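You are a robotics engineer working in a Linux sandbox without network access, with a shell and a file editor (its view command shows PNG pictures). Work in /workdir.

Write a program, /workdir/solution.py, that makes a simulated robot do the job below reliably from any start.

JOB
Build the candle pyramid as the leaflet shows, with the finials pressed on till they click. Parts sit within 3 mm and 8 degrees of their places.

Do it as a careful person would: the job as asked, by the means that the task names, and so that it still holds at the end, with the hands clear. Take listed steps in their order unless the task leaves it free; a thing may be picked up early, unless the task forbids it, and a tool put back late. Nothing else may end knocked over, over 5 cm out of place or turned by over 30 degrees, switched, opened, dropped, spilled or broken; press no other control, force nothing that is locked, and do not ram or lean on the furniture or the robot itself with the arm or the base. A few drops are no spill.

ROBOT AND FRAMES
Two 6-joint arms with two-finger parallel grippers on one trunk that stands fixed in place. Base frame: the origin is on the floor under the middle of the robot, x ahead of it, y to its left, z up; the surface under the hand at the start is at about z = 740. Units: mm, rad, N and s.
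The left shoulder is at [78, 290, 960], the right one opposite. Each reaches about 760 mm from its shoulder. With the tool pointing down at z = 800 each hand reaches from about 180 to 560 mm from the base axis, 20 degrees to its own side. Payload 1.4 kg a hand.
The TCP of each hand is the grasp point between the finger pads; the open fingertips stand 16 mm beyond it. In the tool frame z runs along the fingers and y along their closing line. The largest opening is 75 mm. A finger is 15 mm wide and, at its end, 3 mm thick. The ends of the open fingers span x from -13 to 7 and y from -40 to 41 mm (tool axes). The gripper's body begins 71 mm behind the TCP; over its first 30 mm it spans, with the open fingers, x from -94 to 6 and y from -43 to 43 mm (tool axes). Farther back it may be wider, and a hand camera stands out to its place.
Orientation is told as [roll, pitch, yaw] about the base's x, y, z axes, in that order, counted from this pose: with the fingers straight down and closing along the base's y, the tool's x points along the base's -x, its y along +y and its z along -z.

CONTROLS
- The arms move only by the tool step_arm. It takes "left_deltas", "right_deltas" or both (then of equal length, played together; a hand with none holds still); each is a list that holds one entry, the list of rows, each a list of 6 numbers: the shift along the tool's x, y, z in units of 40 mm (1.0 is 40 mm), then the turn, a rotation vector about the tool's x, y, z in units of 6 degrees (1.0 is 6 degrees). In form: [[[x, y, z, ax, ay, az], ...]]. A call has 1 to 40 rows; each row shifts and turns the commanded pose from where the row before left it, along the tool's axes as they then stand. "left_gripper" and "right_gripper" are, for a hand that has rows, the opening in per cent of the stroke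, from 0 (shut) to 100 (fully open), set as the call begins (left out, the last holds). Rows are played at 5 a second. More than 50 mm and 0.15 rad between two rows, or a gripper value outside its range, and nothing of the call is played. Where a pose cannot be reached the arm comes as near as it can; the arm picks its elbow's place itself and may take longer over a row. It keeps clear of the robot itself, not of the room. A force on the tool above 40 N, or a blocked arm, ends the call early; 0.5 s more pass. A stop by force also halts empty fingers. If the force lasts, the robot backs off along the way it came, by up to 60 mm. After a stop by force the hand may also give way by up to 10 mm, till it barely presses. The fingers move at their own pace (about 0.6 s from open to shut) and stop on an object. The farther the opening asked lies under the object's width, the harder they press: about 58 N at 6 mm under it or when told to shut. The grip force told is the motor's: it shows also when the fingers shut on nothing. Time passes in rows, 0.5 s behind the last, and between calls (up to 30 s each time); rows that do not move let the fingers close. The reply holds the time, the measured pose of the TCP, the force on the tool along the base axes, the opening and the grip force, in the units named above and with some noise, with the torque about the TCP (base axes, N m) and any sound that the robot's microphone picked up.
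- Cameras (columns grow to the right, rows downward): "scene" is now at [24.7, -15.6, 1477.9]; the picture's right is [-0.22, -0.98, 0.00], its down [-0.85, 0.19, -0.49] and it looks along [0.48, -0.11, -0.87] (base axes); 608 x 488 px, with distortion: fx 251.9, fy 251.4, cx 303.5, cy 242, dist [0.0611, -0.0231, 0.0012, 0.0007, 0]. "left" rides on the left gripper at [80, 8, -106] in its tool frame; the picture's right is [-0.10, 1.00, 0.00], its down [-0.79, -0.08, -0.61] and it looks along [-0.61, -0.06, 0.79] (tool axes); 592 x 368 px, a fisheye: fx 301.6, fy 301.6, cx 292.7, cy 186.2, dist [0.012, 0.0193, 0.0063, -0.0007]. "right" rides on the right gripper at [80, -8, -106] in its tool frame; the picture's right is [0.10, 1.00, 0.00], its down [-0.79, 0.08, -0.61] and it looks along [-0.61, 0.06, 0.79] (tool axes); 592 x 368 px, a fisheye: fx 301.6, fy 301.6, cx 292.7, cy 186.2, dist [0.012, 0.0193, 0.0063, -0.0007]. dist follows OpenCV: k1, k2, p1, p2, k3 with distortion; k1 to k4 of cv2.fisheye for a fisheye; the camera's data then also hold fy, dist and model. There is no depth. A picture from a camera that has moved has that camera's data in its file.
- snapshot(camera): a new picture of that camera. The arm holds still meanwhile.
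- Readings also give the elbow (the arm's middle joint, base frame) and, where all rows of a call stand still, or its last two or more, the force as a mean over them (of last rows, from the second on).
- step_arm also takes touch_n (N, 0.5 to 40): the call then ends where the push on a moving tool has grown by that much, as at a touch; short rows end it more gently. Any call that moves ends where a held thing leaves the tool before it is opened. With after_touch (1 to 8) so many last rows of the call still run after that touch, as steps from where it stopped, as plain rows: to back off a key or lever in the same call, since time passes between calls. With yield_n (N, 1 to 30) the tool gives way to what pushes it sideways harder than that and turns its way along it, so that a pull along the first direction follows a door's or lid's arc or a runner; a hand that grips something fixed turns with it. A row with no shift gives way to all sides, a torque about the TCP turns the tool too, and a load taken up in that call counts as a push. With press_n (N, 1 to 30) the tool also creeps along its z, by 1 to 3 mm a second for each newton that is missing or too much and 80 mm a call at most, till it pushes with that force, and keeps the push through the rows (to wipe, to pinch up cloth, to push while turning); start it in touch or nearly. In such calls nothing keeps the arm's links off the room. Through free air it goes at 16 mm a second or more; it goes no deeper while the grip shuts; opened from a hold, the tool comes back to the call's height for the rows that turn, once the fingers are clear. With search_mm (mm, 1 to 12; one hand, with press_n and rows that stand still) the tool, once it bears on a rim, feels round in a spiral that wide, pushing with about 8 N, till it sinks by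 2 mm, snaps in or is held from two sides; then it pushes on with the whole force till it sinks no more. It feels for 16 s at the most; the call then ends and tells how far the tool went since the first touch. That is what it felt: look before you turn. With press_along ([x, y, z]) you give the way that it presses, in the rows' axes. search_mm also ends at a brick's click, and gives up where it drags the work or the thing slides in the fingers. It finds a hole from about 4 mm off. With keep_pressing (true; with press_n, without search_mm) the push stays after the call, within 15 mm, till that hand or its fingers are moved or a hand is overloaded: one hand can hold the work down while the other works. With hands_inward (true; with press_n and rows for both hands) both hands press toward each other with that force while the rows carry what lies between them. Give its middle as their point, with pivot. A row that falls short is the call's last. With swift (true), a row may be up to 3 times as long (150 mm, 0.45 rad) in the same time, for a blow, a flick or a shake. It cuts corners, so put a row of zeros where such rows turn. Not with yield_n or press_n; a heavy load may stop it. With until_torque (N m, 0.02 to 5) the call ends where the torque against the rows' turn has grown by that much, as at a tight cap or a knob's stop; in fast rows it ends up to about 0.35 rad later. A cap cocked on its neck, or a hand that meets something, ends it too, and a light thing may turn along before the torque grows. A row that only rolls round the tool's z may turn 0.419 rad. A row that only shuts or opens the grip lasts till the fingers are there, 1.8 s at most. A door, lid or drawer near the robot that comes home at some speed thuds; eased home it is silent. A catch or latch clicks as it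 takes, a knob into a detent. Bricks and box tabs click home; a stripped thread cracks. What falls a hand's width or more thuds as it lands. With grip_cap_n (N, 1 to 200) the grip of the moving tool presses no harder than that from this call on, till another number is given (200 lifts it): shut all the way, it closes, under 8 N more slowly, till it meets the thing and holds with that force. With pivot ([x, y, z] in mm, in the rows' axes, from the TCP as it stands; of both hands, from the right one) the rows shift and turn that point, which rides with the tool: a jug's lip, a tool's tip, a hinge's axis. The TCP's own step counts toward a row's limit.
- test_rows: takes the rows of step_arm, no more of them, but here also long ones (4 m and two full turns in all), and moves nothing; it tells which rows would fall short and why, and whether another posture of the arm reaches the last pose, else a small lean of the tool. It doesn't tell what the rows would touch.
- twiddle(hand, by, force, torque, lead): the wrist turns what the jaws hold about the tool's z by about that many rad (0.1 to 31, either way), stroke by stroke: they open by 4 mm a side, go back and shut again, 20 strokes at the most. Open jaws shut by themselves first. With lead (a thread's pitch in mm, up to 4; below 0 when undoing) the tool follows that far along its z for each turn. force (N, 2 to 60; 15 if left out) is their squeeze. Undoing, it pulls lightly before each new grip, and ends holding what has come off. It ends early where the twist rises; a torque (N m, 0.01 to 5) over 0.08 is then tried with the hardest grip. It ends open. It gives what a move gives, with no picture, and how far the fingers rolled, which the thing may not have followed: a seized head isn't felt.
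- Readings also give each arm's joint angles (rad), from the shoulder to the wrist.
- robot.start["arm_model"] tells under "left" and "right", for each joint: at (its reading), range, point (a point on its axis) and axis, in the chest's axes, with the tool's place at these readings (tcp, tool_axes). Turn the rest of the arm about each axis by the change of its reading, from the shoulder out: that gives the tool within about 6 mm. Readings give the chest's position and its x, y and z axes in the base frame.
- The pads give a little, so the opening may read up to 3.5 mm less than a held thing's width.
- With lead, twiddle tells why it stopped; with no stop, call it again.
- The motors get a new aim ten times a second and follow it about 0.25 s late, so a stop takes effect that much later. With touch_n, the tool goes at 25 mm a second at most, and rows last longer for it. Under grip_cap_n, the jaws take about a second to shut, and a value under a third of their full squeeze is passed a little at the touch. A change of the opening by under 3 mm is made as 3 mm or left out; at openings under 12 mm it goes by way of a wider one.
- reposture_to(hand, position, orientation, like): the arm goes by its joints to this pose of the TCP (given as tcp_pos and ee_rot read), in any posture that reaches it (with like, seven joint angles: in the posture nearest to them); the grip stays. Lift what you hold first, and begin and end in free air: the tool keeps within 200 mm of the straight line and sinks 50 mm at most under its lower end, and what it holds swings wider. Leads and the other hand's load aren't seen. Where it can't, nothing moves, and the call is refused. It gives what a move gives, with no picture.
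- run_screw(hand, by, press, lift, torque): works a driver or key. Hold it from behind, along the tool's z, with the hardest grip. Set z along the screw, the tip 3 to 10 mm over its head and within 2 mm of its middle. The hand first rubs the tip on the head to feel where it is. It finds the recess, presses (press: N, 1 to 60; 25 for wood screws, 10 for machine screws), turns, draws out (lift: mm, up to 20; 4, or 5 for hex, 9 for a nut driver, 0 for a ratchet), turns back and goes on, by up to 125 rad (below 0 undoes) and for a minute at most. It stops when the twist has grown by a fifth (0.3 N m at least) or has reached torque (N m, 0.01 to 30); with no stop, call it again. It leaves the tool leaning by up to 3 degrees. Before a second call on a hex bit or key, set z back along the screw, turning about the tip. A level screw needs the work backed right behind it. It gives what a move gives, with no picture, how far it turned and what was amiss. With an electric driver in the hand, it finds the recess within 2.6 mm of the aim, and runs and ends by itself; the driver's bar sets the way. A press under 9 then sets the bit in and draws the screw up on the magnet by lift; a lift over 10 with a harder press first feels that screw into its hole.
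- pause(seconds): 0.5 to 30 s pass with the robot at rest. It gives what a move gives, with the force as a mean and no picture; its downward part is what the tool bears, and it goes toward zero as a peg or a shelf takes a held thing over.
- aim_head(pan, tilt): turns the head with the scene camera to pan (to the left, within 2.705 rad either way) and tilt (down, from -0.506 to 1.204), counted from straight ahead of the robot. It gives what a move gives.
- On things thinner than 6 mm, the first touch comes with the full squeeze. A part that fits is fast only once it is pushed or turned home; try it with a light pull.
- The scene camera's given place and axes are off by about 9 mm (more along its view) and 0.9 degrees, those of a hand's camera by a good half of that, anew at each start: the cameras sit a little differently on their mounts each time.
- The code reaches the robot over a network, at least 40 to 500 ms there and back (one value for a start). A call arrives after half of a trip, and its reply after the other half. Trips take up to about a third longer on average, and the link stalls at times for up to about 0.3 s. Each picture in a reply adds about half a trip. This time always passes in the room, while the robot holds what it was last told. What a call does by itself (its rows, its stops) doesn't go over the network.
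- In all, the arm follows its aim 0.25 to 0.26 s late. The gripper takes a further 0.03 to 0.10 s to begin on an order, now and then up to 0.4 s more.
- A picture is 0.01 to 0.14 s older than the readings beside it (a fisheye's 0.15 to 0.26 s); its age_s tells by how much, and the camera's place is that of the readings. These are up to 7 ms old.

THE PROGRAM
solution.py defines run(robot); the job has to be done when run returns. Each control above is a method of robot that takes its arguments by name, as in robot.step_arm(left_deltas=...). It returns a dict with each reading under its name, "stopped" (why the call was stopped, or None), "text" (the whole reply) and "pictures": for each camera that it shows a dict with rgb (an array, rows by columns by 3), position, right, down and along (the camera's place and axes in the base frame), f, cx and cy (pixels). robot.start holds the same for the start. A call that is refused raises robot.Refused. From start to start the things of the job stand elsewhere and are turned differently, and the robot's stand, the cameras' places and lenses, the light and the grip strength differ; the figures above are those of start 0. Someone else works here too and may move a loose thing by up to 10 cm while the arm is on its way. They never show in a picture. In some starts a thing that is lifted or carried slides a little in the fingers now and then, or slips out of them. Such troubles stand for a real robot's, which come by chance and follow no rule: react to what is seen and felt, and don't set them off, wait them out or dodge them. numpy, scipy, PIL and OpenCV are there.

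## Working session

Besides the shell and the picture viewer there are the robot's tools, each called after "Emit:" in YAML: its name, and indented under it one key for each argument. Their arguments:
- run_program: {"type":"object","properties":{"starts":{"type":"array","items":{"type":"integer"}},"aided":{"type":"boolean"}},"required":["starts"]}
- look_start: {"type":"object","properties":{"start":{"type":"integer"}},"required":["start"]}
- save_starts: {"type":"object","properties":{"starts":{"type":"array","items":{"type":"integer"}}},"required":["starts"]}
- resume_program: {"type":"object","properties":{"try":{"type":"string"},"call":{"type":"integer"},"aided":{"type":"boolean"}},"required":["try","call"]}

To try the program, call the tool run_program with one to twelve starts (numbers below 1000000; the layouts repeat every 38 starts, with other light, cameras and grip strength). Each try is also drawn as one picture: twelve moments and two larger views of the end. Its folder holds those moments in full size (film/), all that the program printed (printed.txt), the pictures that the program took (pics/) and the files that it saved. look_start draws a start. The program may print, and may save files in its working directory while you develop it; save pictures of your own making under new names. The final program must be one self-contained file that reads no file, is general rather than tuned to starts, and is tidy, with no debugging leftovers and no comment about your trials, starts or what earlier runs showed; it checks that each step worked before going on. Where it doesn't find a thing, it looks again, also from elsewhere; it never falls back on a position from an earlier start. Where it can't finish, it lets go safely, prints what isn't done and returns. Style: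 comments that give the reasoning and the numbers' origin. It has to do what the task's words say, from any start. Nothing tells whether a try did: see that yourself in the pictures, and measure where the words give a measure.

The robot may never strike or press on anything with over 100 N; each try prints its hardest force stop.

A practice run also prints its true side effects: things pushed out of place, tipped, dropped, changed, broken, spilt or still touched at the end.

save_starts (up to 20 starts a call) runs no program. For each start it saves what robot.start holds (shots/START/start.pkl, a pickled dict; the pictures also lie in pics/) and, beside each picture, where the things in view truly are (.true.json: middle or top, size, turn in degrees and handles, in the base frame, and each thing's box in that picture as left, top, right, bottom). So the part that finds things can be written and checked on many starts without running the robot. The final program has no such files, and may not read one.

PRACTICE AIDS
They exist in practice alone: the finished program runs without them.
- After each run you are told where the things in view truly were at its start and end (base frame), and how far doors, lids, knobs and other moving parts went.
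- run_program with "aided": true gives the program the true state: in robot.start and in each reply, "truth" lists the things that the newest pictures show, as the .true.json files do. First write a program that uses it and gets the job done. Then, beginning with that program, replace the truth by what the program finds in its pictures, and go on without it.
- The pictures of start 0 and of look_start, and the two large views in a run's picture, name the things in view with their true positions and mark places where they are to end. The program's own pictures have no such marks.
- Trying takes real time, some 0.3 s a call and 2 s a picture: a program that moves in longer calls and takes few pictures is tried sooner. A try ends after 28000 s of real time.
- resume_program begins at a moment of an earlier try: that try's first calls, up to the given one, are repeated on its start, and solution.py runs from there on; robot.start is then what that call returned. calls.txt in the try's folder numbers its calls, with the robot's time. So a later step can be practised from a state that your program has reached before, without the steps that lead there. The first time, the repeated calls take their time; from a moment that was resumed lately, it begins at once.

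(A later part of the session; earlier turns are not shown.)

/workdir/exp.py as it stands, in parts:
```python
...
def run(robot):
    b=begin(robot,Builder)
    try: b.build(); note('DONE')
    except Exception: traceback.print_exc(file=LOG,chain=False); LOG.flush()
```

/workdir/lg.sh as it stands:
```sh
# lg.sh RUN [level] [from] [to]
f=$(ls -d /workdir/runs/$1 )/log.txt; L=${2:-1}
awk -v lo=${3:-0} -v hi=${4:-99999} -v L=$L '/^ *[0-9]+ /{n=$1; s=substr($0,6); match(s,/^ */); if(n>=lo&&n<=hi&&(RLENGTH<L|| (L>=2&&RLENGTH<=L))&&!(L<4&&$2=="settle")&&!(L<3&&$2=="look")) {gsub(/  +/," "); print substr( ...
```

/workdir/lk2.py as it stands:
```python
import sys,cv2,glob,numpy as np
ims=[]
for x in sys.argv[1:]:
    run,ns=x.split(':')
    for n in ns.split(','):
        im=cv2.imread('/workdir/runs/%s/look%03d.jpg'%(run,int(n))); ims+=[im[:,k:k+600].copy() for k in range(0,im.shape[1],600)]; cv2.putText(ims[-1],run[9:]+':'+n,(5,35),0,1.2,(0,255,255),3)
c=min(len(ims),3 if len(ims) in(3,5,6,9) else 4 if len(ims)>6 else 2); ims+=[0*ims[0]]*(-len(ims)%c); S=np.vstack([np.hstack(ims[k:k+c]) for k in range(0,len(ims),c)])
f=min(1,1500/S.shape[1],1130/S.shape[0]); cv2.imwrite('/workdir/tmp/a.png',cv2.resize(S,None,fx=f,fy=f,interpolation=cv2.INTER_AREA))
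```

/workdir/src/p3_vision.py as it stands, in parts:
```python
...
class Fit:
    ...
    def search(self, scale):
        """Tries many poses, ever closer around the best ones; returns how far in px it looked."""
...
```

```bash
cd /workdir && cat > tmp/q4.py <<'E'
import subprocess,sys,re,numpy as np
for kind in ('tree','finial','candle','pillar'):
    out=subprocess.run(['python','tmp/q3.py','0[34][0156789]' ,kind],capture_output=True,text=True).stdout.strip().split('\n')
    R=[re.search(r'^(\d+)/.*lean +(-?\d+) w\d+ own +(-?\d+) obs +(-?\d+) looks +(\d+) dips (\d+) (.*)',l) for l in out]
    a=np.array([[int(m[k]) for k in range(2,7)]+[len(m[7])>2] for m in R if m and int(m[1])>=35])
    print(kind)
    for lo,hi in ((-180,-55),(-55,-22),(-22,-10),(-10,10),(10,35),(35,60),(60,180)):
        s=a[(a[:,0]>=lo)&(a[:,0]<hi)]
        if len(s): print('  ',lo,hi,len(s),s[:,1:].mean(0).round(2))
    s=a[(a[:,2]>0)&(a[:,2]<42)]; print('   poor obs',len(s),s[:,1:].mean(0).round(2) if len(s) else '')
E
python tmp/q4.py
```

```text
tree
   -55 -22 8 [67.12 48.75  9.    2.38  0.5 ]
   -22 -10 11 [71.82 55.82  5.18  1.27  0.  ]
   -10 10 10 [73.1 52.5  4.6  1.1  0. ]
   10 35 42 [74.83 56.33  5.21  1.26  0.  ]
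   35 60 110 [6.676e+01 5.511e+01 5.340e+00 1.160e+00 1.000e-02]
   60 180 6 [43.5  40.    4.33  1.    0.  ]
   poor obs 10 [67.8 31.6  8.5  1.7  0.2]
finialTraceback (most recent call last):
  File "/workdir/tmp/q4.py", line 8, in <module>
    s=a[(a[:,0]>=lo)&(a[:,0]<hi)]
         ~^^^^^
IndexError: too many indices for array: array is 1-dimensional, but 2 were indexed
```

```bash
cd /workdir && bash lg.sh 043_start48 3 192 660 | cut -c1-200 | grep -v "^ *[0-9]* pin" | head -150
```

```text
 192 look 11 cr76 lo77 tr26 arm [1.1 0.8 1. ]
 192 TROUBLE the tree is not where it was seen
 231 fallen tr88
 231 find tree 0.67/0.43@[444, -48, 771]
 231 FETCH tree for [437.78 -16.34 764.47] cost 6.28
 231 pick [ 194.29 -292.9 767.2 ] tilt 1 right 3.11 [-0.45 -0.24 -0.86]
 235 look 12 tr62 arm [2.6 0.8 3.3]
 239 look 13 tr56 arm [-0.4 0.5 2.1]
 241 at grasp [-0.64 0.37 -0.64]
 242 opening 19.60 21 [-12.69 -0.7 27.65]
 244 look 14 tr66 arm [0. 0. 0.]
 244 deliver SEAT [437.94 -16.51 791.61] 6.92 [-0.11 0.48 -0.87]
 250 observer [-56.96 212.58 46.78] 0.33 782 40
 253 look 15 lo93 ba75 tu73 tr58 | lo70 cr59 ba62 tu65 tr45 arm [-0.6 -0.8 1.1]
 261 look 16 lo92 ba70 tu78 tr56 | lo68 cr71 ba61 tu64 tr63 arm [-0.2 -0.6 -0. ]
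 261 miss [-0.17 -0.02] h 4.24 [ 0.41 -0.54 -0. ]
 262 dipped [-1.83 -0.42 -3.88]
 264 look 17 lo90 ba74 tu77 tr55 | lo69 cr69 ba60 tu64 tr65 arm [-0.1 -0.3 -0.2]
 264 seen [-0.09 -0.14 -3.98]
 269 look 18 lo94 ba74 tu74 tr70 | lo64 cr63 ba62 tu63 tr34 arm [ 0.4 1. -0. ]
 269 RESULT [ 0.15 -0.11 0.47] 2.06
 269 fallen tr72 tr68
 270 CHECKPOINT tree t=564 cpu=28 mem=266
 270 FETCH tree for [438.82 42.64 764.85] cost 12.41
 270 pick [193.91 188.9 767.26] tilt 0 left 7.52 [ 0.08 0.02 -1. ]
 275 look 19 wi72 lo51 arm [ 2.5 2.3 -0.1]
 278 look 20 arm [0. 0. 0.]
 279 at grasp [ 0.05 0.08 -0.13]
 280 opening 11.30 13 [ 7.14 4.56 54.95]
 282 look 21 wi86 lo88 tr76 arm [-0.7 0.4 0.2]
 282 deliver SEAT [438.93 42.68 791.93] 1.61 [ 0.12 -0. -0.99]
 286 observer [-136.94 -237.19 58.22] 0.37 768 80
 290 look 22 va87 cr76 ba70 tu69 tr82 | va66 ba70 tu76 tr67 arm [0.8 0.9 0.4]
 299 look 23 va85 cr72 ba69 tu71 tr82 | va66 ba72 tu76 tr74 arm [-0. -0.1 0.5]
 299 miss [-0.47 -0.28] h 6.31 [-0.41 -0.45 -0. ]
 300 dipped [-1.79 0.69 -3.18]
 302 look 24 va86 cr72 ba68 tu71 tr77 | va67 ba72 tu73 tr70 arm [ 0.2 -0.5 -0.5]
 302 seen [ 0.25 0.3 -3.18]
 307 look 25 va88 cr77 ba73 tu75 tr85 | va68 ba73 tu75 tr74 arm [ 0. -0.3 0.1]
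 307 RESULT [0.06 0.26 0.15] 0.39
 307 fallen tr81 tr86 tr78
 309 CHECKPOINT tree t=645 cpu=41 mem=348
 309 FETCH tree for [407.51 12.58 765.14] cost 16.81
 309 pick [443.67 -48.3 770.99] tilt 101 right 10.00 [-0.15 0.64 -0.75]
 315 look 26 ba72 lo93 tr72 arm [-0.2 -1.5 1.4]
 318 look 27 ba68 lo89 tr64 arm [-0. -0.2 0.3]
 319 at grasp [-0.46 -0.02 0.29]
 320 opening 28.60 21 [ 16.91 -10.78 21.93]
 321 TROUBLE the fingers shut to 29 mm on the tree
 324 FETCH tree for [408.3 12.4 764.95] cost 22.08
 324 pick [445.39 -47.92 770.86] tilt 102 right 10.18 [-0.2 0.63 -0.75]
 328 look 28 ba67 lo69 tr80 arm [-0.7 -0.7 -0.2]
 331 look 29 ba53 lo57 tr65 arm [ 0.5 -0.1 0.1]
 333 at grasp [-0.3 -0.15 0.14]
 334 opening 22.50 21 [-18.03 12.22 20.38]
 336 look 30 ba22 lo65 tr60 arm [-0.3 1.9 -0.7]
 336 deliver station [521.6 24.6 791.85] 4.16 [-0.13 0.72 -0.68]
 341 observer [ -0. 180.96 38.46] 0.46 623 17
 346 look 31 ba59 tr67 | lo65 cr65 ba52 tr58 arm [2. 0.5 1.9]
 346 TROUBLE the right arm does not reach
 349 deliver station [506.07 4.42 791.55] 7.31 [-0.11 0.77 -0.63]
 353 observer [ 56.96 212.58 46.78] 0.39 601 44
 356 look 32 lo81 ba59 tr71 | cr51 ba52 tr56 arm [ 0.7 -1.4 1.8]
 363 look 33 lo82 ba58 tr63 | cr57 ba51 tr24 arm [-0.9 0.9 -0. ]
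 363 RESULT [ -1.75 -11.16 -0.93] 21.39
 363 fallen tr58 tr53 tr13
 363 TROUBLE a part of the pyramid does not show
 407 fallen tr32 tr15 tr9
 407 find tree 0.85/0.27@[415, 40, 789] 0.34/0.17@[453, 26, 786]
 407 find tree 0.35/0.52@[451, 29, 791] 0.38/0.43@[438, -9, 795]
 407 FETCH tree for [430.41 41.17 765.07] cost 2.31
 407 pick [415.5 39.79 789.18] tilt 1 left 0.97 [ 0.15 -0.4 -0.9 ]
 411 look 34 ba62 lo85 tr78 arm [0.7 1.5 0.3]
 414 look 35 ba56 lo78 tr63 arm [ 0.8 -0.3 -0.1]
 415 at grasp [0.12 0.85 0.47]
 416 opening 19.30 21 [11.34 -0.44 30.99]
 418 look 36 ba58 lo82 tr69 arm [0.1 0. 0.4]
 418 deliver SEAT [430.28 43.02 791.79] 2.23 [ 0.34 0.3 -0.89]
 425 observer [ 70.89 -264.55 58.22] 0.42 764 30
 429 look 37 va75 ba69 tu40 tr80 | lo58 va68 ba62 tu46 tr57 arm [ 0.8 -0.2 0.5]
 438 look 38 va75 ba67 tu40 tr75 | lo58 va71 ba61 tu48 tr37 arm [-0.1 0. -0.2]
 438 miss [1.41 0.61] h 5.39 [-0.93 0.4 -0. ]
 442 look 39 va73 ba67 tu38 tr76 | lo59 va70 ba61 tu46 tr43 arm [-0.1 -0. 0.4]
 442 miss [ 0.57 -0.61] h 6.04 [ 0.25 -0.2 -0. ]
 446 look 40 va76 ba64 tu40 tr75 | lo59 va72 ba62 tu48 tr44 arm [ 0.2 -0.2 -0.4]
 446 miss [-0.05 -0.25] h 6.09 [-0.23 -0.21 0. ]
 447 dipped [ 0.02 0.24 -0.43]
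 448 dipped [ 0.02 -0.05 -0.36]
 450 look 41 va73 ba45 tu23 tr74 | lo59 va72 ba51 tu26 tr44 arm [-0.5 -0.3 -0.2]
 450 seen [ 0.02 -0.09 0.39]
 454 look 42 va75 ba65 tu57 tr74 | lo59 va73 ba62 tu57 tr42 arm [0.2 0.4 0.2]
 454 observer [-194.86 -337.5 181.73] 0.38 790 57
 457 look 43 va75 ba64 tu55 tr67 | lo98 va65 ba72 tu72 tr62 | lo57 va71 ba62 tu57 tr41 arm [ 0.3 0.8 -0. ]
 457 miss [11.37 2.03] h 4.74 [-0.01 -0.02 -0. ]
 466 look 44 va70 ba65 tu55 tr63 | lo98 va75 ba73 tu73 tr61 arm [ 1.1 -1.1 0. ]
 466 observer [-306.4 -82.1 147.92] 0.31 791 34
 470 look 45 va71 ba67 tu55 tr68 | lo95 va81 ba70 tu77 tr82 | lo98 va75 ba73 tu72 tr59 arm [-0.2 -0. 0.1]
 470 miss [ 0.55 -1.91] h 5.14 [-0.07 -0.61 0. ]
 476 look 46 va69 ba65 tu53 tr66 | lo96 va82 ba70 tu76 tr86 arm [ 0. -0.2 -0. ]
 476 observer [ -88.61 -330.69 72.77] 0.48 784 30
 482 look 47 va71 ba63 tu53 tr61 | lo90 va56 ba67 tu62 tr44 | lo96 va82 ba69 tu76 tr84 arm [-0.6 -0.7 0.5]
 482 miss [0.44 0.79] h 5.08 [ 0.22 -0.33 0. ]
 486 look 48 va72 ba63 tu52 tr59 | lo90 va57 ba67 tu60 tr52 arm [ 0.9 0.4 -0.6]
 486 observer [-306.4 -82.1 147.92] 0.44 790 16
 489 HEARD None None row 23: the arm would meet the other arm; short by 4.0 mm and 0.035 rad)
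 489 TROUBLE the right arm stopped: a row fell short
 490 HEARD None None row 3: the arm would meet the other arm; short by 20.0 mm and 0.052 rad)
 490 TROUBLE2 the right arm stopped: a row fell short
 515 fallen tr83
 515 find tree 0.63/0.59@[443, 6, 780]
 515 deliver SEAT [435.93 -16.75 791.63] 5.82 [-0.15 -0.42 -0.9 ]
 521 observer [ 136.94 -237.19 58.21] 0.41 891 31
 525 look 49 lo68 cr72 ba64 tu55 tr70 | lo60 va70 ba67 tu62 tr49 arm [-0.9 2.4 0.8]
 532 look 50 lo68 cr70 ba59 tu59 tr68 | lo60 va70 ba67 tu67 tr55 arm [ 0.4 -0.6 0.5]
 532 miss [-0.57 -1.52] h 9.27 [-0.84 0.24 -0. ]
 538 look 51 lo68 cr68 ba59 tu61 tr69 | lo61 va70 ba67 tu66 tr60 arm [ 0.4 0. -0.1]
 538 miss [-0.54 -1.52] h 9.28 [-0.86 0.66 0. ]
 552 look 52 lo67 cr68 ba57 tu41 tr67 | lo61 va70 ba66 tu55 tr70 arm [-1. 0.8 0.6]
 552 miss [-0.32 -3.02] h 5.68 [-0.48 -0.18 -0. ]
 560 look 53 lo68 cr67 ba57 tu42 tr66 | lo60 va70 ba65 tu55 tr64 arm [ 0.9 -0.8 -0.7]
 560 miss [-4.24 -0.1 ] h 4.82 [ 0.57 -0.46 -0. ]
 565 look 54 lo68 cr65 ba58 tu42 tr66 | lo61 va69 ba65 tu58 tr64 arm [-0.3 -0.2 0.3]
 565 miss [-5.78 -4.69] h 3.84 [ 0.25 0. -0. ]
 569 look 55 lo69 cr76 ba59 tu40 tr65 | lo60 va71 ba64 tu69 tr44 arm [ 0.1 0.2 -0.6]
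 569 miss [0.62 0.76] h 5.67 [-0.21 -0.24 0. ]
 570 dipped [-0.1 1.09 -3.79]
 572 look 56 lo70 cr69 ba61 tu41 tr60 | lo61 va72 ba65 tu68 tr53 arm [-0.4 0.4 -0.1]
 572 seen [ 1.1 1.81 -3.76]
 577 look 57 lo71 cr80 ba63 tu37 tr76 | lo61 va72 ba66 tu55 tr56 arm [0.4 0.7 0.1]
 577 RESULT [-2.54 -1.71 -0.15] 1.42
 577 fallen tr42
 579 FETCH tree for [446.75 -10.46 764.75] cost 6.90
 579 pick [444.34 -12.31 791.75] tilt 1 left 3.35 [ 0.63 -0.51 -0.59]
 584 look 58 cr70 tr65 arm [-0.1 0.3 1.1]
 587 look 59 ba61 cr59 tr68 arm [-0.5 1. -1.2]
 589 at grasp [ 0.82 0.07 -0.67]
 590 opening 16.00 18 [28.78 -0.77 25.3 ]
 592 look 60 ba71 cr63 tr69 arm [ 0.1 -0.3 0.5]
 592 deliver SEAT [446.48 -9.71 791.62] 2.41 [ 0.74 -0.37 -0.56]
 597 observer [ -0. -220.08 46.78] 0.69 851 25
 601 look 61 cr64 ba77 tu36 tr67 | va68 ba70 tu77 tr60 arm [-1. 0.5 0.5]
 607 look 62 cr55 ba66 tu48 tr70 | va77 ba69 tu77 tr62 arm [ 0.2 0.5 -0.5]
 607 miss [0.92 2.31] h 4.85 [ 0.4 -0.15 0. ]
 614 look 63 cr55 ba64 tu49 tr69 | va77 ba69 tu74 tr60 arm [-0.2 -0.5 0.4]
 614 miss [ 0.13 -0.96] h 4.10 [-0.44 -0.68 -0. ]
 621 look 64 cr53 ba65 tu48 tr68 | va78 ba70 tu72 tr58 arm [-0.1 -0. -0. ]
 621 miss [-0.4 0.06] h 3.30 [ 0.07 -0.03 0. ]
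 622 dipped [-1.13 0.48 -2.32]
 624 look 65 cr54 ba63 tu49 tr64 | va79 ba69 tu73 tr51 arm [-0.1 0.2 -0.1]
 624 seen [-0.57 0.26 -1.91]
```

```bash
cd /workdir && bash lg.sh 043_start48 2 624 1010 | cut -c1-170 | grep -v "^ *[0-9]* pin" | grep -v "miss\|dipped\|observer\|at grasp" | head -90
```

```text
 629 RESULT [4.56 2.6 0.3 ] 0.34
 629 fallen tr34
 631 FETCH tree for [439.36 -14.62 764.52] cost 7.92
 631 pick [444.12 -12.18 791.96] tilt 0 left 3.97 [ 0.48 -0.11 -0.87]
 641 deliver SEAT [439.65 -14.36 791.58] 0.98 [ 0.49 -0.12 -0.86]
 665 RESULT [-0.61 0.04 0.3 ] 0.51
 665 fallen tr75 tr79
 668 CHECKPOINT tree t=1352 cpu=126 mem=353
 668 FETCH tree for [407.47 35.81 765.26] cost 2.58
 668 pick [499.05 -6.38 788.61] tilt 13 right 0.93 [ 0.53 0.3 -0.79]
 682 deliver SEAT [407.35 36.3 792.04] 1.88 [ 0.41 -0.16 -0.9 ]
 708 RESULT [-0.11 0.15 0.64] 0.39
 708 fallen tr70 tr33 tr82
 709 CHECKPOINT tree t=1430 cpu=131 mem=353
 709 FETCH tree for [402.03 -6.37 764.96] cost inf
 709 TROUBLE no part for this step can be got at
 712 FETCH tree for [402.03 -6.37 764.96] cost inf
 712 TROUBLE no part for this step can be got at
 712 FETCH tree for [402.03 -6.37 764.96] cost inf
 712 TROUBLE no part for this step can be got at
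 751 fallen tr78 tr85 tr90
 751 FETCH tree for [401.81 -6.38 764.77] cost 35.39
 751 pick [452.27 -2.75 780.38] tilt 101 right 14.33 [ 0.42 0.47 -0.78]
 764 deliver station [ 360. -228. 749.28] 1.03 [ 0.44 0.44 -0.78]
 776 FETCH tree for [402.32 -6.28 764.77] cost 10.57
 776 pick [ 360. -228. 749.28] tilt 101 right 1.72 [-0.25 -0.25 -0.93]
 780 TROUBLE the tree lies otherwise than it seemed
 782 FETCH tree for [402.32 -6.28 764.77] cost 2.12
 782 pick [ 358.63 -231.26 767.16] tilt 0 right 0.94 [ 0.5 -0. -0.87]
 793 deliver SEAT [402.97 -7.19 791.82] 2.33 [ 0.44 0.25 -0.86]
 823 RESULT [-0.28 0.37 0.2 ] 0.08
 823 fallen tr58 tr20 tr84 tr83
 823 TROUBLE a part of the pyramid does not show
 868 fallen tr83 tr35 tr90 tr88
 868 FETCH pillar for [473.08 44.27 748.76] cost 1.76
 868 pick [305.28 136.8 822.83] tilt 0 left 0.89 [ 0.44 -0.22 -0.87]
 877 deliver SEAT [473.46 44.8 818.3 ] 0.86 [ 0.42 -0.27 -0.87]
1001 TROUBLE the pillar does not go in
1003 deliver station [372. 140. 809.5] 0.85 [ 0.45 -0.26 -0.85]
RuntimeError: stop at
```

```bash
cd /workdir && cat src/p4*.py
```

```text
# ---------------------------------------------------------------- arms

# Lengths and ranges follow from the robot's arm model. The joints are, in this order: swivel,
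# shoulder, elbow, wrist, sideways wrist and roll, signed so that both arms are alike.
LINKS, KINK = np.array([264.0, np.hypot(60, 245), 74.0]), np.arctan2(60, 245)
TOOL = np.array([44.0, 0.0, 166.4])
# The elbow is kept bent: near straight, the least error in an aim swings it far, or flips it.
LOWEST = np.array([-2.0, -1.535, KINK + 0.3, -1.535, -1.535, -2.059])
HIGHEST = np.array([2.0, 2.059, 3.0, 1.535, 1.535, 2.059])


def slopes(angles):
    """How far upper arm, forearm and wrist link lean from straight up."""
    return np.cumsum(angles[..., 1:4], -1) - [0, KINK, 0]


def skeleton(angles):
    """The elbow and the two wrist joints, counted from the arm's root."""
    out, up = (np.cumsum(LINKS * part(slopes(angles)), -1)[..., None] for part in (np.sin, np.cos))
    return (20 + out) * level(angles[..., :1]) + up * UP


def tool_pose(angles):
    rotation = turn_z(angles[..., 0]) @ turn_y(slopes(angles)[..., 2]) @ turn_x(angles[..., 4]) @ turn_z(angles[..., 5])
    return frame(skeleton(angles)[..., 2, :] + rotation @ TOOL, rotation)


def tool_angles(pose):
    """The inverse of tool_pose. Out of reach, the elbow comes out straight, which is past its range."""
    joint = pose[..., :3, 3] - pose[..., :3, :3] @ TOOL
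    swivel = bearing(joint)
    rest = turn_z(-swivel) @ pose[..., :3, :3]
    slope = np.arctan2(rest[..., 0, 2], rest[..., 2, 2]) % (2 * np.pi)
    out = np.hypot(joint[..., 0], joint[..., 1]) - 20 - LINKS[2] * np.sin(slope)
    up = joint[..., 2] - LINKS[2] * np.cos(slope)
    bend = np.arccos(np.clip((out ** 2 + up ** 2 - LINKS[:2] @ LINKS[:2]) / (2 * LINKS[0] * LINKS[1]), -1, 1))
    shoulder = np.arctan2(out, up) - np.arctan2(LINKS[1] * np.sin(bend), LINKS[0] + LINKS[1] * np.cos(bend))
    return np.stack([swivel, shoulder, bend + KINK, slope - shoulder - bend - KINK,
                     -np.arcsin(rest[..., 1, 2].clip(-1, 1)), np.arctan2(rest[..., 1, 0], rest[..., 1, 1])], -1)


def leeway(angles):
    """How far the joints are from the ends of their ranges, at the least."""
    return np.minimum(angles - LOWEST, HIGHEST - angles).min(-1)


def weight_levers(angles):
    """About how the hand's weight loads each joint, scaled to a range of order one."""
    sines = np.sin(slopes(angles))
    wrist = (LINKS[2] + 80 * np.cos(angles[..., 4])) * sines[..., 2]
    elbow = wrist + LINKS[1] * sines[..., 1]
    shoulder = elbow + LINKS[0] * sines[..., 0]
    sideways = np.sin(angles[..., 4]) * np.cos(slopes(angles)[..., 2])
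    return np.stack([0 * wrist, (shoulder - 350) / 400, elbow / 250 - 1, wrist / 150, sideways, 0 * wrist], -1)


def between(start, end, count):
    return start + (end - start) * np.arange(1, count + 1)[:, None] / count


def strides(start, end, length, angle):
    """How many steps of at most that length and turn the tool needs between two sets of joint angles."""
    poses = tool_pose(np.linspace(start, end, 7))
    steps = twist_of(inverse(poses[:-1]) @ poses[1:]).reshape(-1, 2, 3)
    return int((6 * np.linalg.norm(steps, axis=2) / [length, angle]).max()) + 1


class Calibration:
    """What an arm's readings get wrong, as numbers in units of their usual size."""
    SIZES = np.r_[np.array([1.5, 1.5, 1.5, 4, 2.5, 3]) * DEG,   # zero of each joint
                  np.full(4, 0.7 * DEG),                        # sag of the four loaded joints
                  np.full(3, 0.001),                            # play of the wrist's joints
                  12, 12, 5,                                    # place of the arm's root
                  sigmas(1, 3, 0.25, 0.1)]                      # the tool, where its camera sees it
    USUAL_PLAY = np.array([3.3, 0, 0, 2.2, 2.2, 1.5]) / 1000

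    def __init__(self, side, numbers):
        self.numbers = numbers
        self.zeros, sag, play, root, seat = np.split(numbers * self.SIZES, [6, 10, 13, 16])
        self.sag, self.play = np.r_[0, sag, 0], self.USUAL_PLAY + np.r_[0, 0, 0, play]
        self.root, self.seat = root + [60, 300 * side, 960], twist(seat)

    def pose(self, angles):
        return shifted(tool_pose(angles + self.zeros + self.sag * weight_levers(angles)), self.root) @ self.seat

    def angles(self, pose):
        true = tool_angles(shifted(pose @ inverse(self.seat), -self.root))
        angles = true - self.zeros
        angles -= self.sag * weight_levers(angles - self.sag * weight_levers(angles))
        return np.where(true[..., 2:3] > KINK + 1e-3, angles, true)


class Stopped(Trouble):
    """The robot ended a move before its last row."""


class Arm(Node):
    """One arm. As a node it is the true pose of its tool, as well as that is known.

    A joint moves only while its aim leads it by more than its friction allows. So a joint that
    is to move gets that lead, and one that is to stay gets too little, which locks it. What is
    read is the motor, which has play; so a locked motor is still held to a known side of its play.
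    """
    STIFFNESS = np.array([80, 80, 80, 10, 10, 10]) * 1000.0     # N mm / rad, from pushes on the bench
    FRICTION = np.array([13.5, 26, 19, 22, 22, 17]) / 1000      # the usual lead at which a joint begins to move
    HOLD = np.array([0.6, 0, 0, 0.25, 0.5, 0.5])                # of the friction; weight does it for the others
    LOADED = np.array([0, 0.88, 0.7, 0.3, 0, 0])                # how friction grows with the weight's lever
    GIVE = 0.25                                                 # mm / N by which the readings sink under a push
    SCATTER = 0.6                                               # mm by which the robot misses each new aim

    def __init__(self, robot, name):
        super().__init__(np.eye(4), sigmas(2.5, 2, 0.3, 0.3))
        self.robot, self.name, self.side = robot, name, 1 if name == "left" else -1
        self.calibration = Calibration(self.side, np.zeros(len(Calibration.SIZES)))
        # The camera's nominal seat, as the robot's description gives it.
        self.mount = frame([80, 8 * self.side, -106], turn_z((90 + 5.6 * self.side) * DEG) @ turn_x(-37.66 * DEG))
        self.fingers = [Thing(shape, np.eye(4), FIXED, self) for shape in FINGERS]
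        self.hand = self.fingers + [Thing(PALM, np.eye(4), FIXED, self)]
        self.parked = np.array([0.7 * self.side, 0.1, 1.65, 1.2, 0, 0])
        self.held, self.grip_width = None, 0.0
        self.trim = np.eye(4)
        self.sense = np.ones(6)     # to which side of its play each motor is held
        # For each joint: the lead at which it rests unloaded, and the further lead that friction takes.
        self.leads = np.c_[np.zeros(6), self.FRICTION]
        self.doubt = np.tile(np.diag([0.005, 0.005]) ** 2, (6, 1, 1))
        self.read(robot.start)
        self.aim, self.calls_since_pin = self.motors, np.inf

    def motors_in(self, reply):
        """The joint readings, sharpened with the tool's pose, which is told in finer steps."""
        told, flip = reply[self.name + "_joint angles"], -self.side
        angles = np.array([flip * told[0], told[1], told[3], told[4], flip * (told[5] - np.pi / 2), flip * told[6]])
        rotation = Rotation.from_euler("xyz", reply[self.name + "_ee_rot"]).as_matrix() @ attitude(0, 0)
        pose = frame(np.subtract(reply[self.name + "_tcp_pos"], [60, 300 * self.side, 960]), rotation)
        misfits = twist_of(inverse(pose) @ tool_pose(angles + 1e-5 * np.eye(7, 6))) / np.repeat([0.1, 0.001], 3)
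        rates = np.r_[(misfits[:6] - misfits[6]).T / 1e-5, np.eye(6) / 0.0006]
        return angles - np.linalg.lstsq(rates, np.r_[misfits[6], np.zeros(6)], rcond=None)[0]

    def read(self, reply):
        self.motors, self.readings = self.motors_in(reply), reply[self.name + "_joint angles"]
        self.opening = reply[self.name + "_opening"]
        for side, finger in zip((-1, 1), self.fingers):
            finger.local = frame([0, side * self.opening / 2, 0])
        self.local = self.pose_at(self.angles)

    @property
    def angles(self):
        return self.motors - self.calibration.play * self.sense

    def body(self):
        """The parts of the robot's body that hide the near bench from this hand's camera."""
        middle = self.calibration.root + [-60, -300 * self.side, TABLE - 960]
        return ([Thing(PEDESTAL, frame(middle + [60, y, 0]), FIXED) for y in (-300, 300)]
                + [Thing(PLATE, frame(middle + [0, y, 0]), FIXED) for y in range(-300, 301, 100)])

    def leeway(self, angles):
        """How far the joints are from their ends. The wrist meets its stop early if it is bent more than is read."""
        return leeway(angles + np.eye(6)[3] * max(self.calibration.zeros[3] + 0.03, 0))

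    def is_parked(self):
        return np.abs(self.angles - self.parked).max() < 0.1

    def pose_at(self, angles):
        pose = self.calibration.pose(angles)
        return frame(pose[..., :3, 3] + self.trim[:3, 3], self.trim[:3, :3] @ pose[..., :3, :3])

    def angles_at(self, pose):
        return self.calibration.angles(frame(pose[..., :3, 3] - self.trim[:3, 3], self.trim[:3, :3].T @ pose[..., :3, :3]))

    def keep_trim(self):
        """Keeps what a look has changed in the tool's pose, for the moves near here."""
        plain = self.calibration.pose(self.angles)
        self.trim = frame(self.local[:3, 3] - plain[:3, 3], self.local[:3, :3] @ plain[:3, :3].T)

    def drop_trim(self):
        self.trim = np.eye(4)
        self.local = self.pose_at(self.angles)

    def rates(self, point):
        """How a point that rides with the tool moves with each joint, in mm / rad."""
        places = moved(self.pose_at(self.angles + 1e-5 * np.eye(6)), moved(inverse(self.pose), point)[None])
        return (places[:, 0] - point).T / 1e-5

    def play(self, aims, opening=None):
        """Sends aims for the joints as rows, split where a row would be over the robot's limits."""
        rows = [self.aim]
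        for aim in np.clip(aims, LOWEST + 0.003, HIGHEST - 0.003):
            rows.extend(between(rows[-1], aim, strides(rows[-1], aim, 48, 0.145)))
        poses = tool_pose(np.array(rows))
        deltas = (twist_of(inverse(poses[:-1]) @ poses[1:]) / np.repeat([40, 6 * DEG], 3)).round(7)
        grip = {} if opening is None else {self.name + "_gripper": float(np.clip(opening / 0.75, 0, 100))}
        for first in range(0, len(deltas), 40):
            reply = self.robot.step_arm(**{self.name + "_deltas": [deltas[first:first + 40].tolist()]}, **grip)
            if self.held and self.held.shape is FINIAL and re.search("snap|click", str(reply.get("heard"))):
                self.held.clicked = True
            if reply.get("heard") or reply["stopped"] or "short by" in reply["text"]: note(" HEARD", reply.get("heard"), reply["stopped"], *re.findall(r"row \d+:.*", reply["text"])[:1])  #DEV
            self.calls_since_pin += 1
            self.read(reply)
            self.check_rows(reply, rows[first:])
        self.aim = rows[-1]

    def check_rows(self, reply, rows):
        """Raises if the robot has not played all rows, after working out where that has left its aim."""
        short = re.search(r"row (\d+): [^;]*; short by ([\d.]+) mm and ([\d.]+) rad", reply["text"])
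        if reply["stopped"] or "as far as the arm can" in reply["text"] and not short:
            self.aim = self.motors.copy()
        elif short:
            start, end = rows[int(short[1]) - 1:][:2]
            # The shortfall is told in whole millimetres and degrees.
            length = np.linalg.norm(twist_of(inverse(tool_pose(start)) @ tool_pose(end)).reshape(2, 3), axis=1) / [1, DEG]
            self.aim = end + (start - end) * min(length @ [float(short[2]), float(short[3]) / DEG] / (length @ length + 1e-9), 1)
        else:
            return
        self.calls_since_pin = np.inf
        raise Stopped(f"the {self.name} arm stopped: {reply['stopped'] or 'a row fell short'}")

    def pin_aim(self):
        """Tells the robot the aim outright. Rows are only steps, so their errors add up, to 10 mm in 400 calls."""
        pose = shifted(tool_pose(self.aim), [60, 300 * self.side, 960])
        orientation = Rotation.from_matrix(pose[:3, :3] @ attitude(0, 0)).as_euler("xyz")
        with contextlib.suppress(self.robot.Refused):
            reply = self.robot.reposture_to(hand=self.name, position=pose[:3, 3].tolist(),
                                            orientation=orientation.tolist(), like=list(self.readings))
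            note("  pin", self.name, (self.motors_in(reply) - self.motors) * 1000, reply["stopped"])  #DEV
            self.read(reply)
            self.calls_since_pin = np.inf if reply["stopped"] else 0

    def scatter(self):
        """By how much each joint misses: its share of the robot's scatter, and its own stick and slip."""
        steps = tool_angles(shifted(tool_pose(self.angles), 0.01 * np.eye(3))) - self.angles
        return np.hypot(np.linalg.norm(steps, axis=0) * self.SCATTER / 0.01, 0.0015)

    def follow(self, path, opening=None, learn=True):
        """Moves the joints through a path, a row to each point. Contact would spoil the learning."""
        start = here = self.angles
        if leeway(np.array(path)).min() < min(leeway(start), 0) - 0.01:
            raise Trouble(f"the {self.name} arm does not reach")
        if self.held and self.held.clicked and np.any(path != start):
            raise Trouble(f"the {self.held.shape.name} has snapped on early")
        rest, hold, way, aims = self.leads[:, 0], self.HOLD * self.sense, np.zeros(6), []
        for goal in path:
            way = np.where(np.abs(goal - here) > 0.001, np.sign(goal - here), way)
            here = np.where(way * (goal - here) > 0, goal, here)
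            friction = self.leads[:, 1] * self.loading(here)
            if not aims:
                # A first row takes up the play and most of the friction, so that all joints set off together.
                aims.append(start + rest + friction * np.where(way, 0.75 * way, hold))
            aims.append(here + rest + friction * np.where(way, way, hold))
        self.play(aims + [aims[-1], here + rest + friction * hold], opening)
        self.doubt += np.diag([0.002, 0.003]) ** 2 * (np.abs(here - start).max() + 0.03)
        if learn:
            self.learn(aims[-1], way * self.loading(here))

    def loading(self, angles):
        return 1 + self.LOADED * weight_levers(angles)

    def learn(self, aim, way):
        """A Kalman step on the leads of the joints that have just been sent that way."""
        scatter = self.scatter()
        for joint in np.flatnonzero(way):
            rate = np.array([1, way[joint]])
            spread = np.sqrt(rate @ self.doubt[joint] @ rate + scatter[joint] ** 2)
            gain = self.doubt[joint] @ rate / spread ** 2
            error = np.clip(aim[joint] - self.angles[joint] - rate @ self.leads[joint], -3 * spread, 3 * spread)
            self.doubt[joint] -= np.outer(gain, rate @ self.doubt[joint])
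            if way[joint] * self.HOLD[joint] * self.sense[joint] < 0 < way[joint] * error:
                # Falling short says nothing of the friction here: with too much of it, the hold pulls the joint back.
                gain = np.array([gain @ rate, 0])
            self.leads[joint] += gain * error
            if abs(error) > 2.5 * spread:   # if that comes again, it is learnt faster
                self.doubt[joint] += np.diag([0.002, 0.003]) ** 2
        self.leads[:, 1] = self.leads[:, 1].clip(0.35 * self.FRICTION, 2 * self.FRICTION)

    def sweep(self, goal, opening=None):
        """Moves briskly to a set of joint angles. There the motors are held the way they bear the hand's weight."""
        if self.calls_since_pin > 20:
            self.pin_aim()
        start = self.angles
        heights = moved(tool_pose(goal + self.calibration.zeros + 1e-3 * np.eye(7, 6)), np.array([[-25, 0, -100]]))[:, 0, 2]
        self.sense = np.where(heights[:6] > heights[6] - 1e-9, 1, -1)
        shares = np.cumsum([0.35, 0.7] + [1] * max(strides(start, goal, 36, 0.11) - 2, 0) + [0.65, 0.3, 0.1])
        self.follow(start + (goal - start) * shares[:, None] / shares[-1], opening)

    def glide(self, goal, stride=10.0, **options):
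        """Moves the tool in a straight line, by that many mm a row, and eases in at the end."""
        step = twist_of(inverse(self.pose) @ goal)
        shares = np.cumsum([1] * int(max(np.linalg.norm(step[:3]) / stride, np.linalg.norm(step[3:]) / 0.05)) + [0.7, 0.3])
        path = self.angles_at(self.pose @ np.array([twist(step * share / shares[-1]) for share in shares]))
        # A joint with hardly any way to go would stray farther than that, so it stays locked.
        self.follow(np.where(np.abs(path - self.angles).max(0) < 0.004, self.angles, path), **options)

    def settle(self, goal, point, within, along=1.3, askew=1.2 * DEG):
        """Nudges the tool till a point that rides with it is within so many mm of where the goal puts it.

        Along the shoulder's arc it may be off by more, since the shoulder is what lowers it in the end.
        """
        point, boost, leads, misses = moved(inverse(self.pose), point), np.zeros(6), self.leads.copy(), []
        for attempt in range(14):
            miss = moved(goal, point) - moved(self.pose, point)
            tilt = turn_vector(self.pose[:3, :3] @ goal[:3, :3].T)
            misses.append(miss)
            if attempt > 2 and miss[2] < -1.5 and np.linalg.norm(miss) > 3 + 2 * np.ptp(misses[-4:], axis=0).max():
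                # It rests on something, and what it has learnt from that is wrong.
                self.leads = leads
                self.relax()
                break
            if attempt < 8 and (np.linalg.norm(tilt) > 1.3 * askew or np.linalg.norm(miss) > 6):
                self.follow(between(self.angles, self.angles_at(goal), 3))
                continue
            # The more nudges have missed, the likelier the next one makes it worse.
            arc, enough = unit(self.rates(moved(self.pose, point))[:, 1]), within * (1 + (attempt / 10) ** 3)
            if np.linalg.norm(np.cross(miss, arc)) < enough and abs(miss @ arc) < max(enough, along):
                break
            step, before = self.nudge(goal, moved(self.pose, point), within, along, askew), self.angles
            self.follow(between(before, before + step + np.sign(step) * boost, 2))
            boost = np.where(np.abs(self.angles - before) < 0.0007, boost + 0.0008, 0) * (step != 0)
        note("    settle", attempt, miss, tilt / DEG)  #DEV
        if np.linalg.norm(moved(goal, point) - moved(self.pose, point)) > 6:
            raise Trouble(f"the {self.name} arm does not get to where it is sent")

    def nudge(self, goal, point, within, along, askew):
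        """The step of the shoulder and two more joints that mends the miss with the least scatter and tilt."""
        miss, rates = moved(goal @ inverse(self.pose), point) - point, self.rates(point)
        tilt, arc = turn_vector(self.pose[:3, :3] @ goal[:3, :3].T), unit(rates[:, 1])
        axes = turn_vector(self.pose_at(self.angles + 1e-5 * np.eye(6))[:, :3, :3] @ self.pose[:3, :3].T) / 1e-5
        levers = np.linalg.norm(np.cross(rates.T, arc), axis=1)
        scatter, choices = self.scatter() * np.hypot(levers, 0.3 * arc @ rates), []
        for pair in itertools.combinations((0, 2, 3, 4, 5), 2):
            step = np.zeros(6)
            step[[1, *pair]] = np.linalg.lstsq(rates[:, [1, *pair]], miss, rcond=1e-6)[0]
            step[np.abs(step) * levers < 0.6 * within] = 0
            rest = (miss - rates @ step) @ arc
            step[1] = rest / np.linalg.norm(rates[:, 1])
            cost = (scatter[step != 0] ** 2).sum() + ((miss - rates @ step) ** 2).sum()
            cost += (np.linalg.norm(tilt + step @ axes) / askew) ** 4 + 100 * (leeway(self.angles + step) < 0)
            step[1] *= abs(rest) > 0.7 * along
            choices.append((cost, np.sign(step) * np.maximum(np.abs(step), 0.0011)))
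        return min(choices, key=lambda choice: choice[0])[1]

    def dip(self, depth, point):
        """Lowers the point by the shoulder alone, since one joint cannot stray from its arc."""
        self.follow(between(self.angles, self.angles - np.eye(6)[1] * depth / self.rates(point)[2, 1], 3), learn=False)

    def relax(self):
        self.follow([self.angles], learn=False)

    def grip(self, opening):
        self.play([self.aim] * 4, opening)

    def push(self, force, point, stir=0.0):
        """Pushes down at a point with that force, through the joints' stiffness.

        A small sideways force that goes round once helps a peg off the chamfer that it rests on.
        """
        forces = np.r_[stir * level(np.arange(8 * (stir > 0)) * 45 * DEG), np.zeros((1, 3))] - force * UP
        leads = forces @ self.rates(point) / self.STIFFNESS
        friction = self.leads[:, 1] * self.loading(self.angles)
        aims = self.motors + self.leads[:, 0] + leads + np.clip(leads, -friction, friction)
        self.play(np.r_[between(self.aim, aims[0], 4), aims[1:]])
```

```bash
cd /workdir && bash lg.sh 043_start48 3 790 930 | cut -c1-170 | grep -v "^ *[0-9]* pin" | head -50
```

```text
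 790 at grasp [-0.75 -0.06 0.33]
 791 opening 19.50 21 [12.88 0.07 30.17]
 793 look 88 cr77 ba70 tr81 arm [-0.8 0.3 0.1]
 793 deliver SEAT [402.97 -7.19 791.82] 2.33 [ 0.44 0.25 -0.86]
 801 observer [-274.71 158.6 147.92] 0.40 753 69
 805 look 89 va78 cr80 ba67 tu58 tr76 | lo91 va77 ba64 tu53 tr65 arm [-1.4 -0.5 -0.3]
 814 look 90 va76 cr86 ba65 tu59 tr81 | lo92 va77 ba62 tu54 tr75 arm [0.6 0.2 0.2]
 814 miss [-0.11 -0.18] h 5.58 [-0. -0.34 0. ]
 815 dipped [-0.96 -0.5 -1.13]
 816 dipped [-0.81 -0.44 -1.17]
 818 look 91 va76 cr86 ba65 tu58 tr85 | lo92 va77 ba61 tu49 tr77 arm [-0.7 -0.1 -0.2]
 818 seen [ 0.31 -0.54 -0.99]
 823 look 92 va81 cr80 ba66 tu49 tr82 | lo92 va77 ba64 tu50 tr63 arm [0.3 0.5 0. ]
 823 RESULT [-0.28 0.37 0.2 ] 0.08
 823 fallen tr58 tr20 tr84 tr83
 823 TROUBLE a part of the pyramid does not show
 868 fallen tr83 tr35 tr90 tr88
 868 FETCH pillar for [473.08 44.27 748.76] cost 1.76
 868 pick [305.28 136.8 822.83] tilt 0 left 0.89 [ 0.44 -0.22 -0.87]
 871 look 93 ba65 lo93 pi86 arm [ 0.5 0.7 -0.3]
 874 look 94 ba67 lo83 pi74 arm [-0.4 0.2 -0.1]
 874 at grasp [ 0.18 -0.73 1.16]
 875 opening 16.50 18 [ 60.36 1.3 106.5 ]
 877 look 95 ba70 va83 pi75 arm [-0.2 -0.5 0.4]
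 877 deliver SEAT [473.46 44.8 818.3 ] 0.86 [ 0.42 -0.27 -0.87]
 882 observer [ 70.89 -264.55 58.21] 0.39 546 68
 887 look 96 cr79 ba66 pi81 | lo61 va67 ba62 pi75 arm [-0.2 -0. 0.2]
 900 look 97 cr76 ba69 pi79 | lo61 va70 ba61 pi69 arm [-0.5 0.1 0.1]
 900 miss [-0.5 -0.06] h 6.68 [-0.29 -0.13 -0. ]
 901 dipped [-1.31 0.13 -2.39]
 903 look 98 cr74 ba66 pi84 | lo61 va69 ba63 pi67 arm [-0. 0.3 0.1]
 903 seen [-1.39 0.21 -2.05]
 904 push 3 [ 0.88 -2.01 9.4 ]
 905 push 6 [ 0.99 -1.99 8.04]
 906 push 9 [ 0.19 -2.48 6.86]
 917 look 99 cr77 ba68 pi79 | lo61 va70 ba62 pi71 arm [ 0.1 -0. 0.3]
 917 observer [ -82.1 -306.4 147.92] 0.20 549 148
 920 look 100 cr74 ba67 pi80 | lo91 va62 ba73 pi60 | lo60 va70 ba62 pi72 arm [ 0.3 -0.2 -0.3]
 920 miss [-1.54 0.11] h 5.85 [-0.31 0.65 -0. ]
 924 look 101 cr74 ba66 pi81 | lo90 va63 ba73 pi61 arm [-0.1 -0.2 -0.2]
 924 observer [ 56.96 -212.58 46.78] 0.29 560 51
 929 look 102 cr75 ba67 pi80 | lo61 va71 ba58 pi73 | lo90 va64 ba72 pi60 arm [ 0.1 -0.2 0.4]
 929 miss [-0.4 -0.05] h 6.11 [-0.39 0.38 -0. ]
 930 dipped [-1.23 0.19 -1.69]
RuntimeError: stop at
```

```bash
cd /workdir && python lk2.py 043_start48:92,98,99; bash lg.sh 043_start48 3 930 1003 | cut -c1-170 | grep -v "^ *[0-9]* pin" | grep -v "look\|observer"
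```

```text
 930 dipped [-1.23 0.19 -1.69]
 931 dipped [-1.25 0.39 -1.7 ]
 933 seen [-0.86 -0.03 -1.32]
 934 push 3 [ 1.52 -1.77 9.35]
 935 push 6 [ 1.51 -0.89 7.64]
 936 push 9 [ 1.19 -1.81 6.64]
 954 miss [-1.01 1.93] h 5.82 [-0.1 1.06 -0. ]
 963 miss [-0.23 -0.21] h 5.75 [-0.35 1.3 -0. ]
 964 dipped [-0.55 -0.15 -0.63]
 965 dipped [-0.51 0.16 -0.89]
 967 seen [-0.23 -0.26 -0.63]
 986 miss [-0.75 0.12] h 5.62 [-0.25 -0.15 0. ]
 996 miss [0.58 0.29] h 5.68 [-0.12 -0.37 -0. ]
 997 dipped [0.82 0.35 0.26]
 998 dipped [ 0.62 0.51 -0.17]
1000 seen [ 0.57 -0.05 -0.26]
1001 TROUBLE the pillar does not go in
1003 deliver station [372. 140. 809.5] 0.85 [ 0.45 -0.26 -0.85]
RuntimeError: stop at
```

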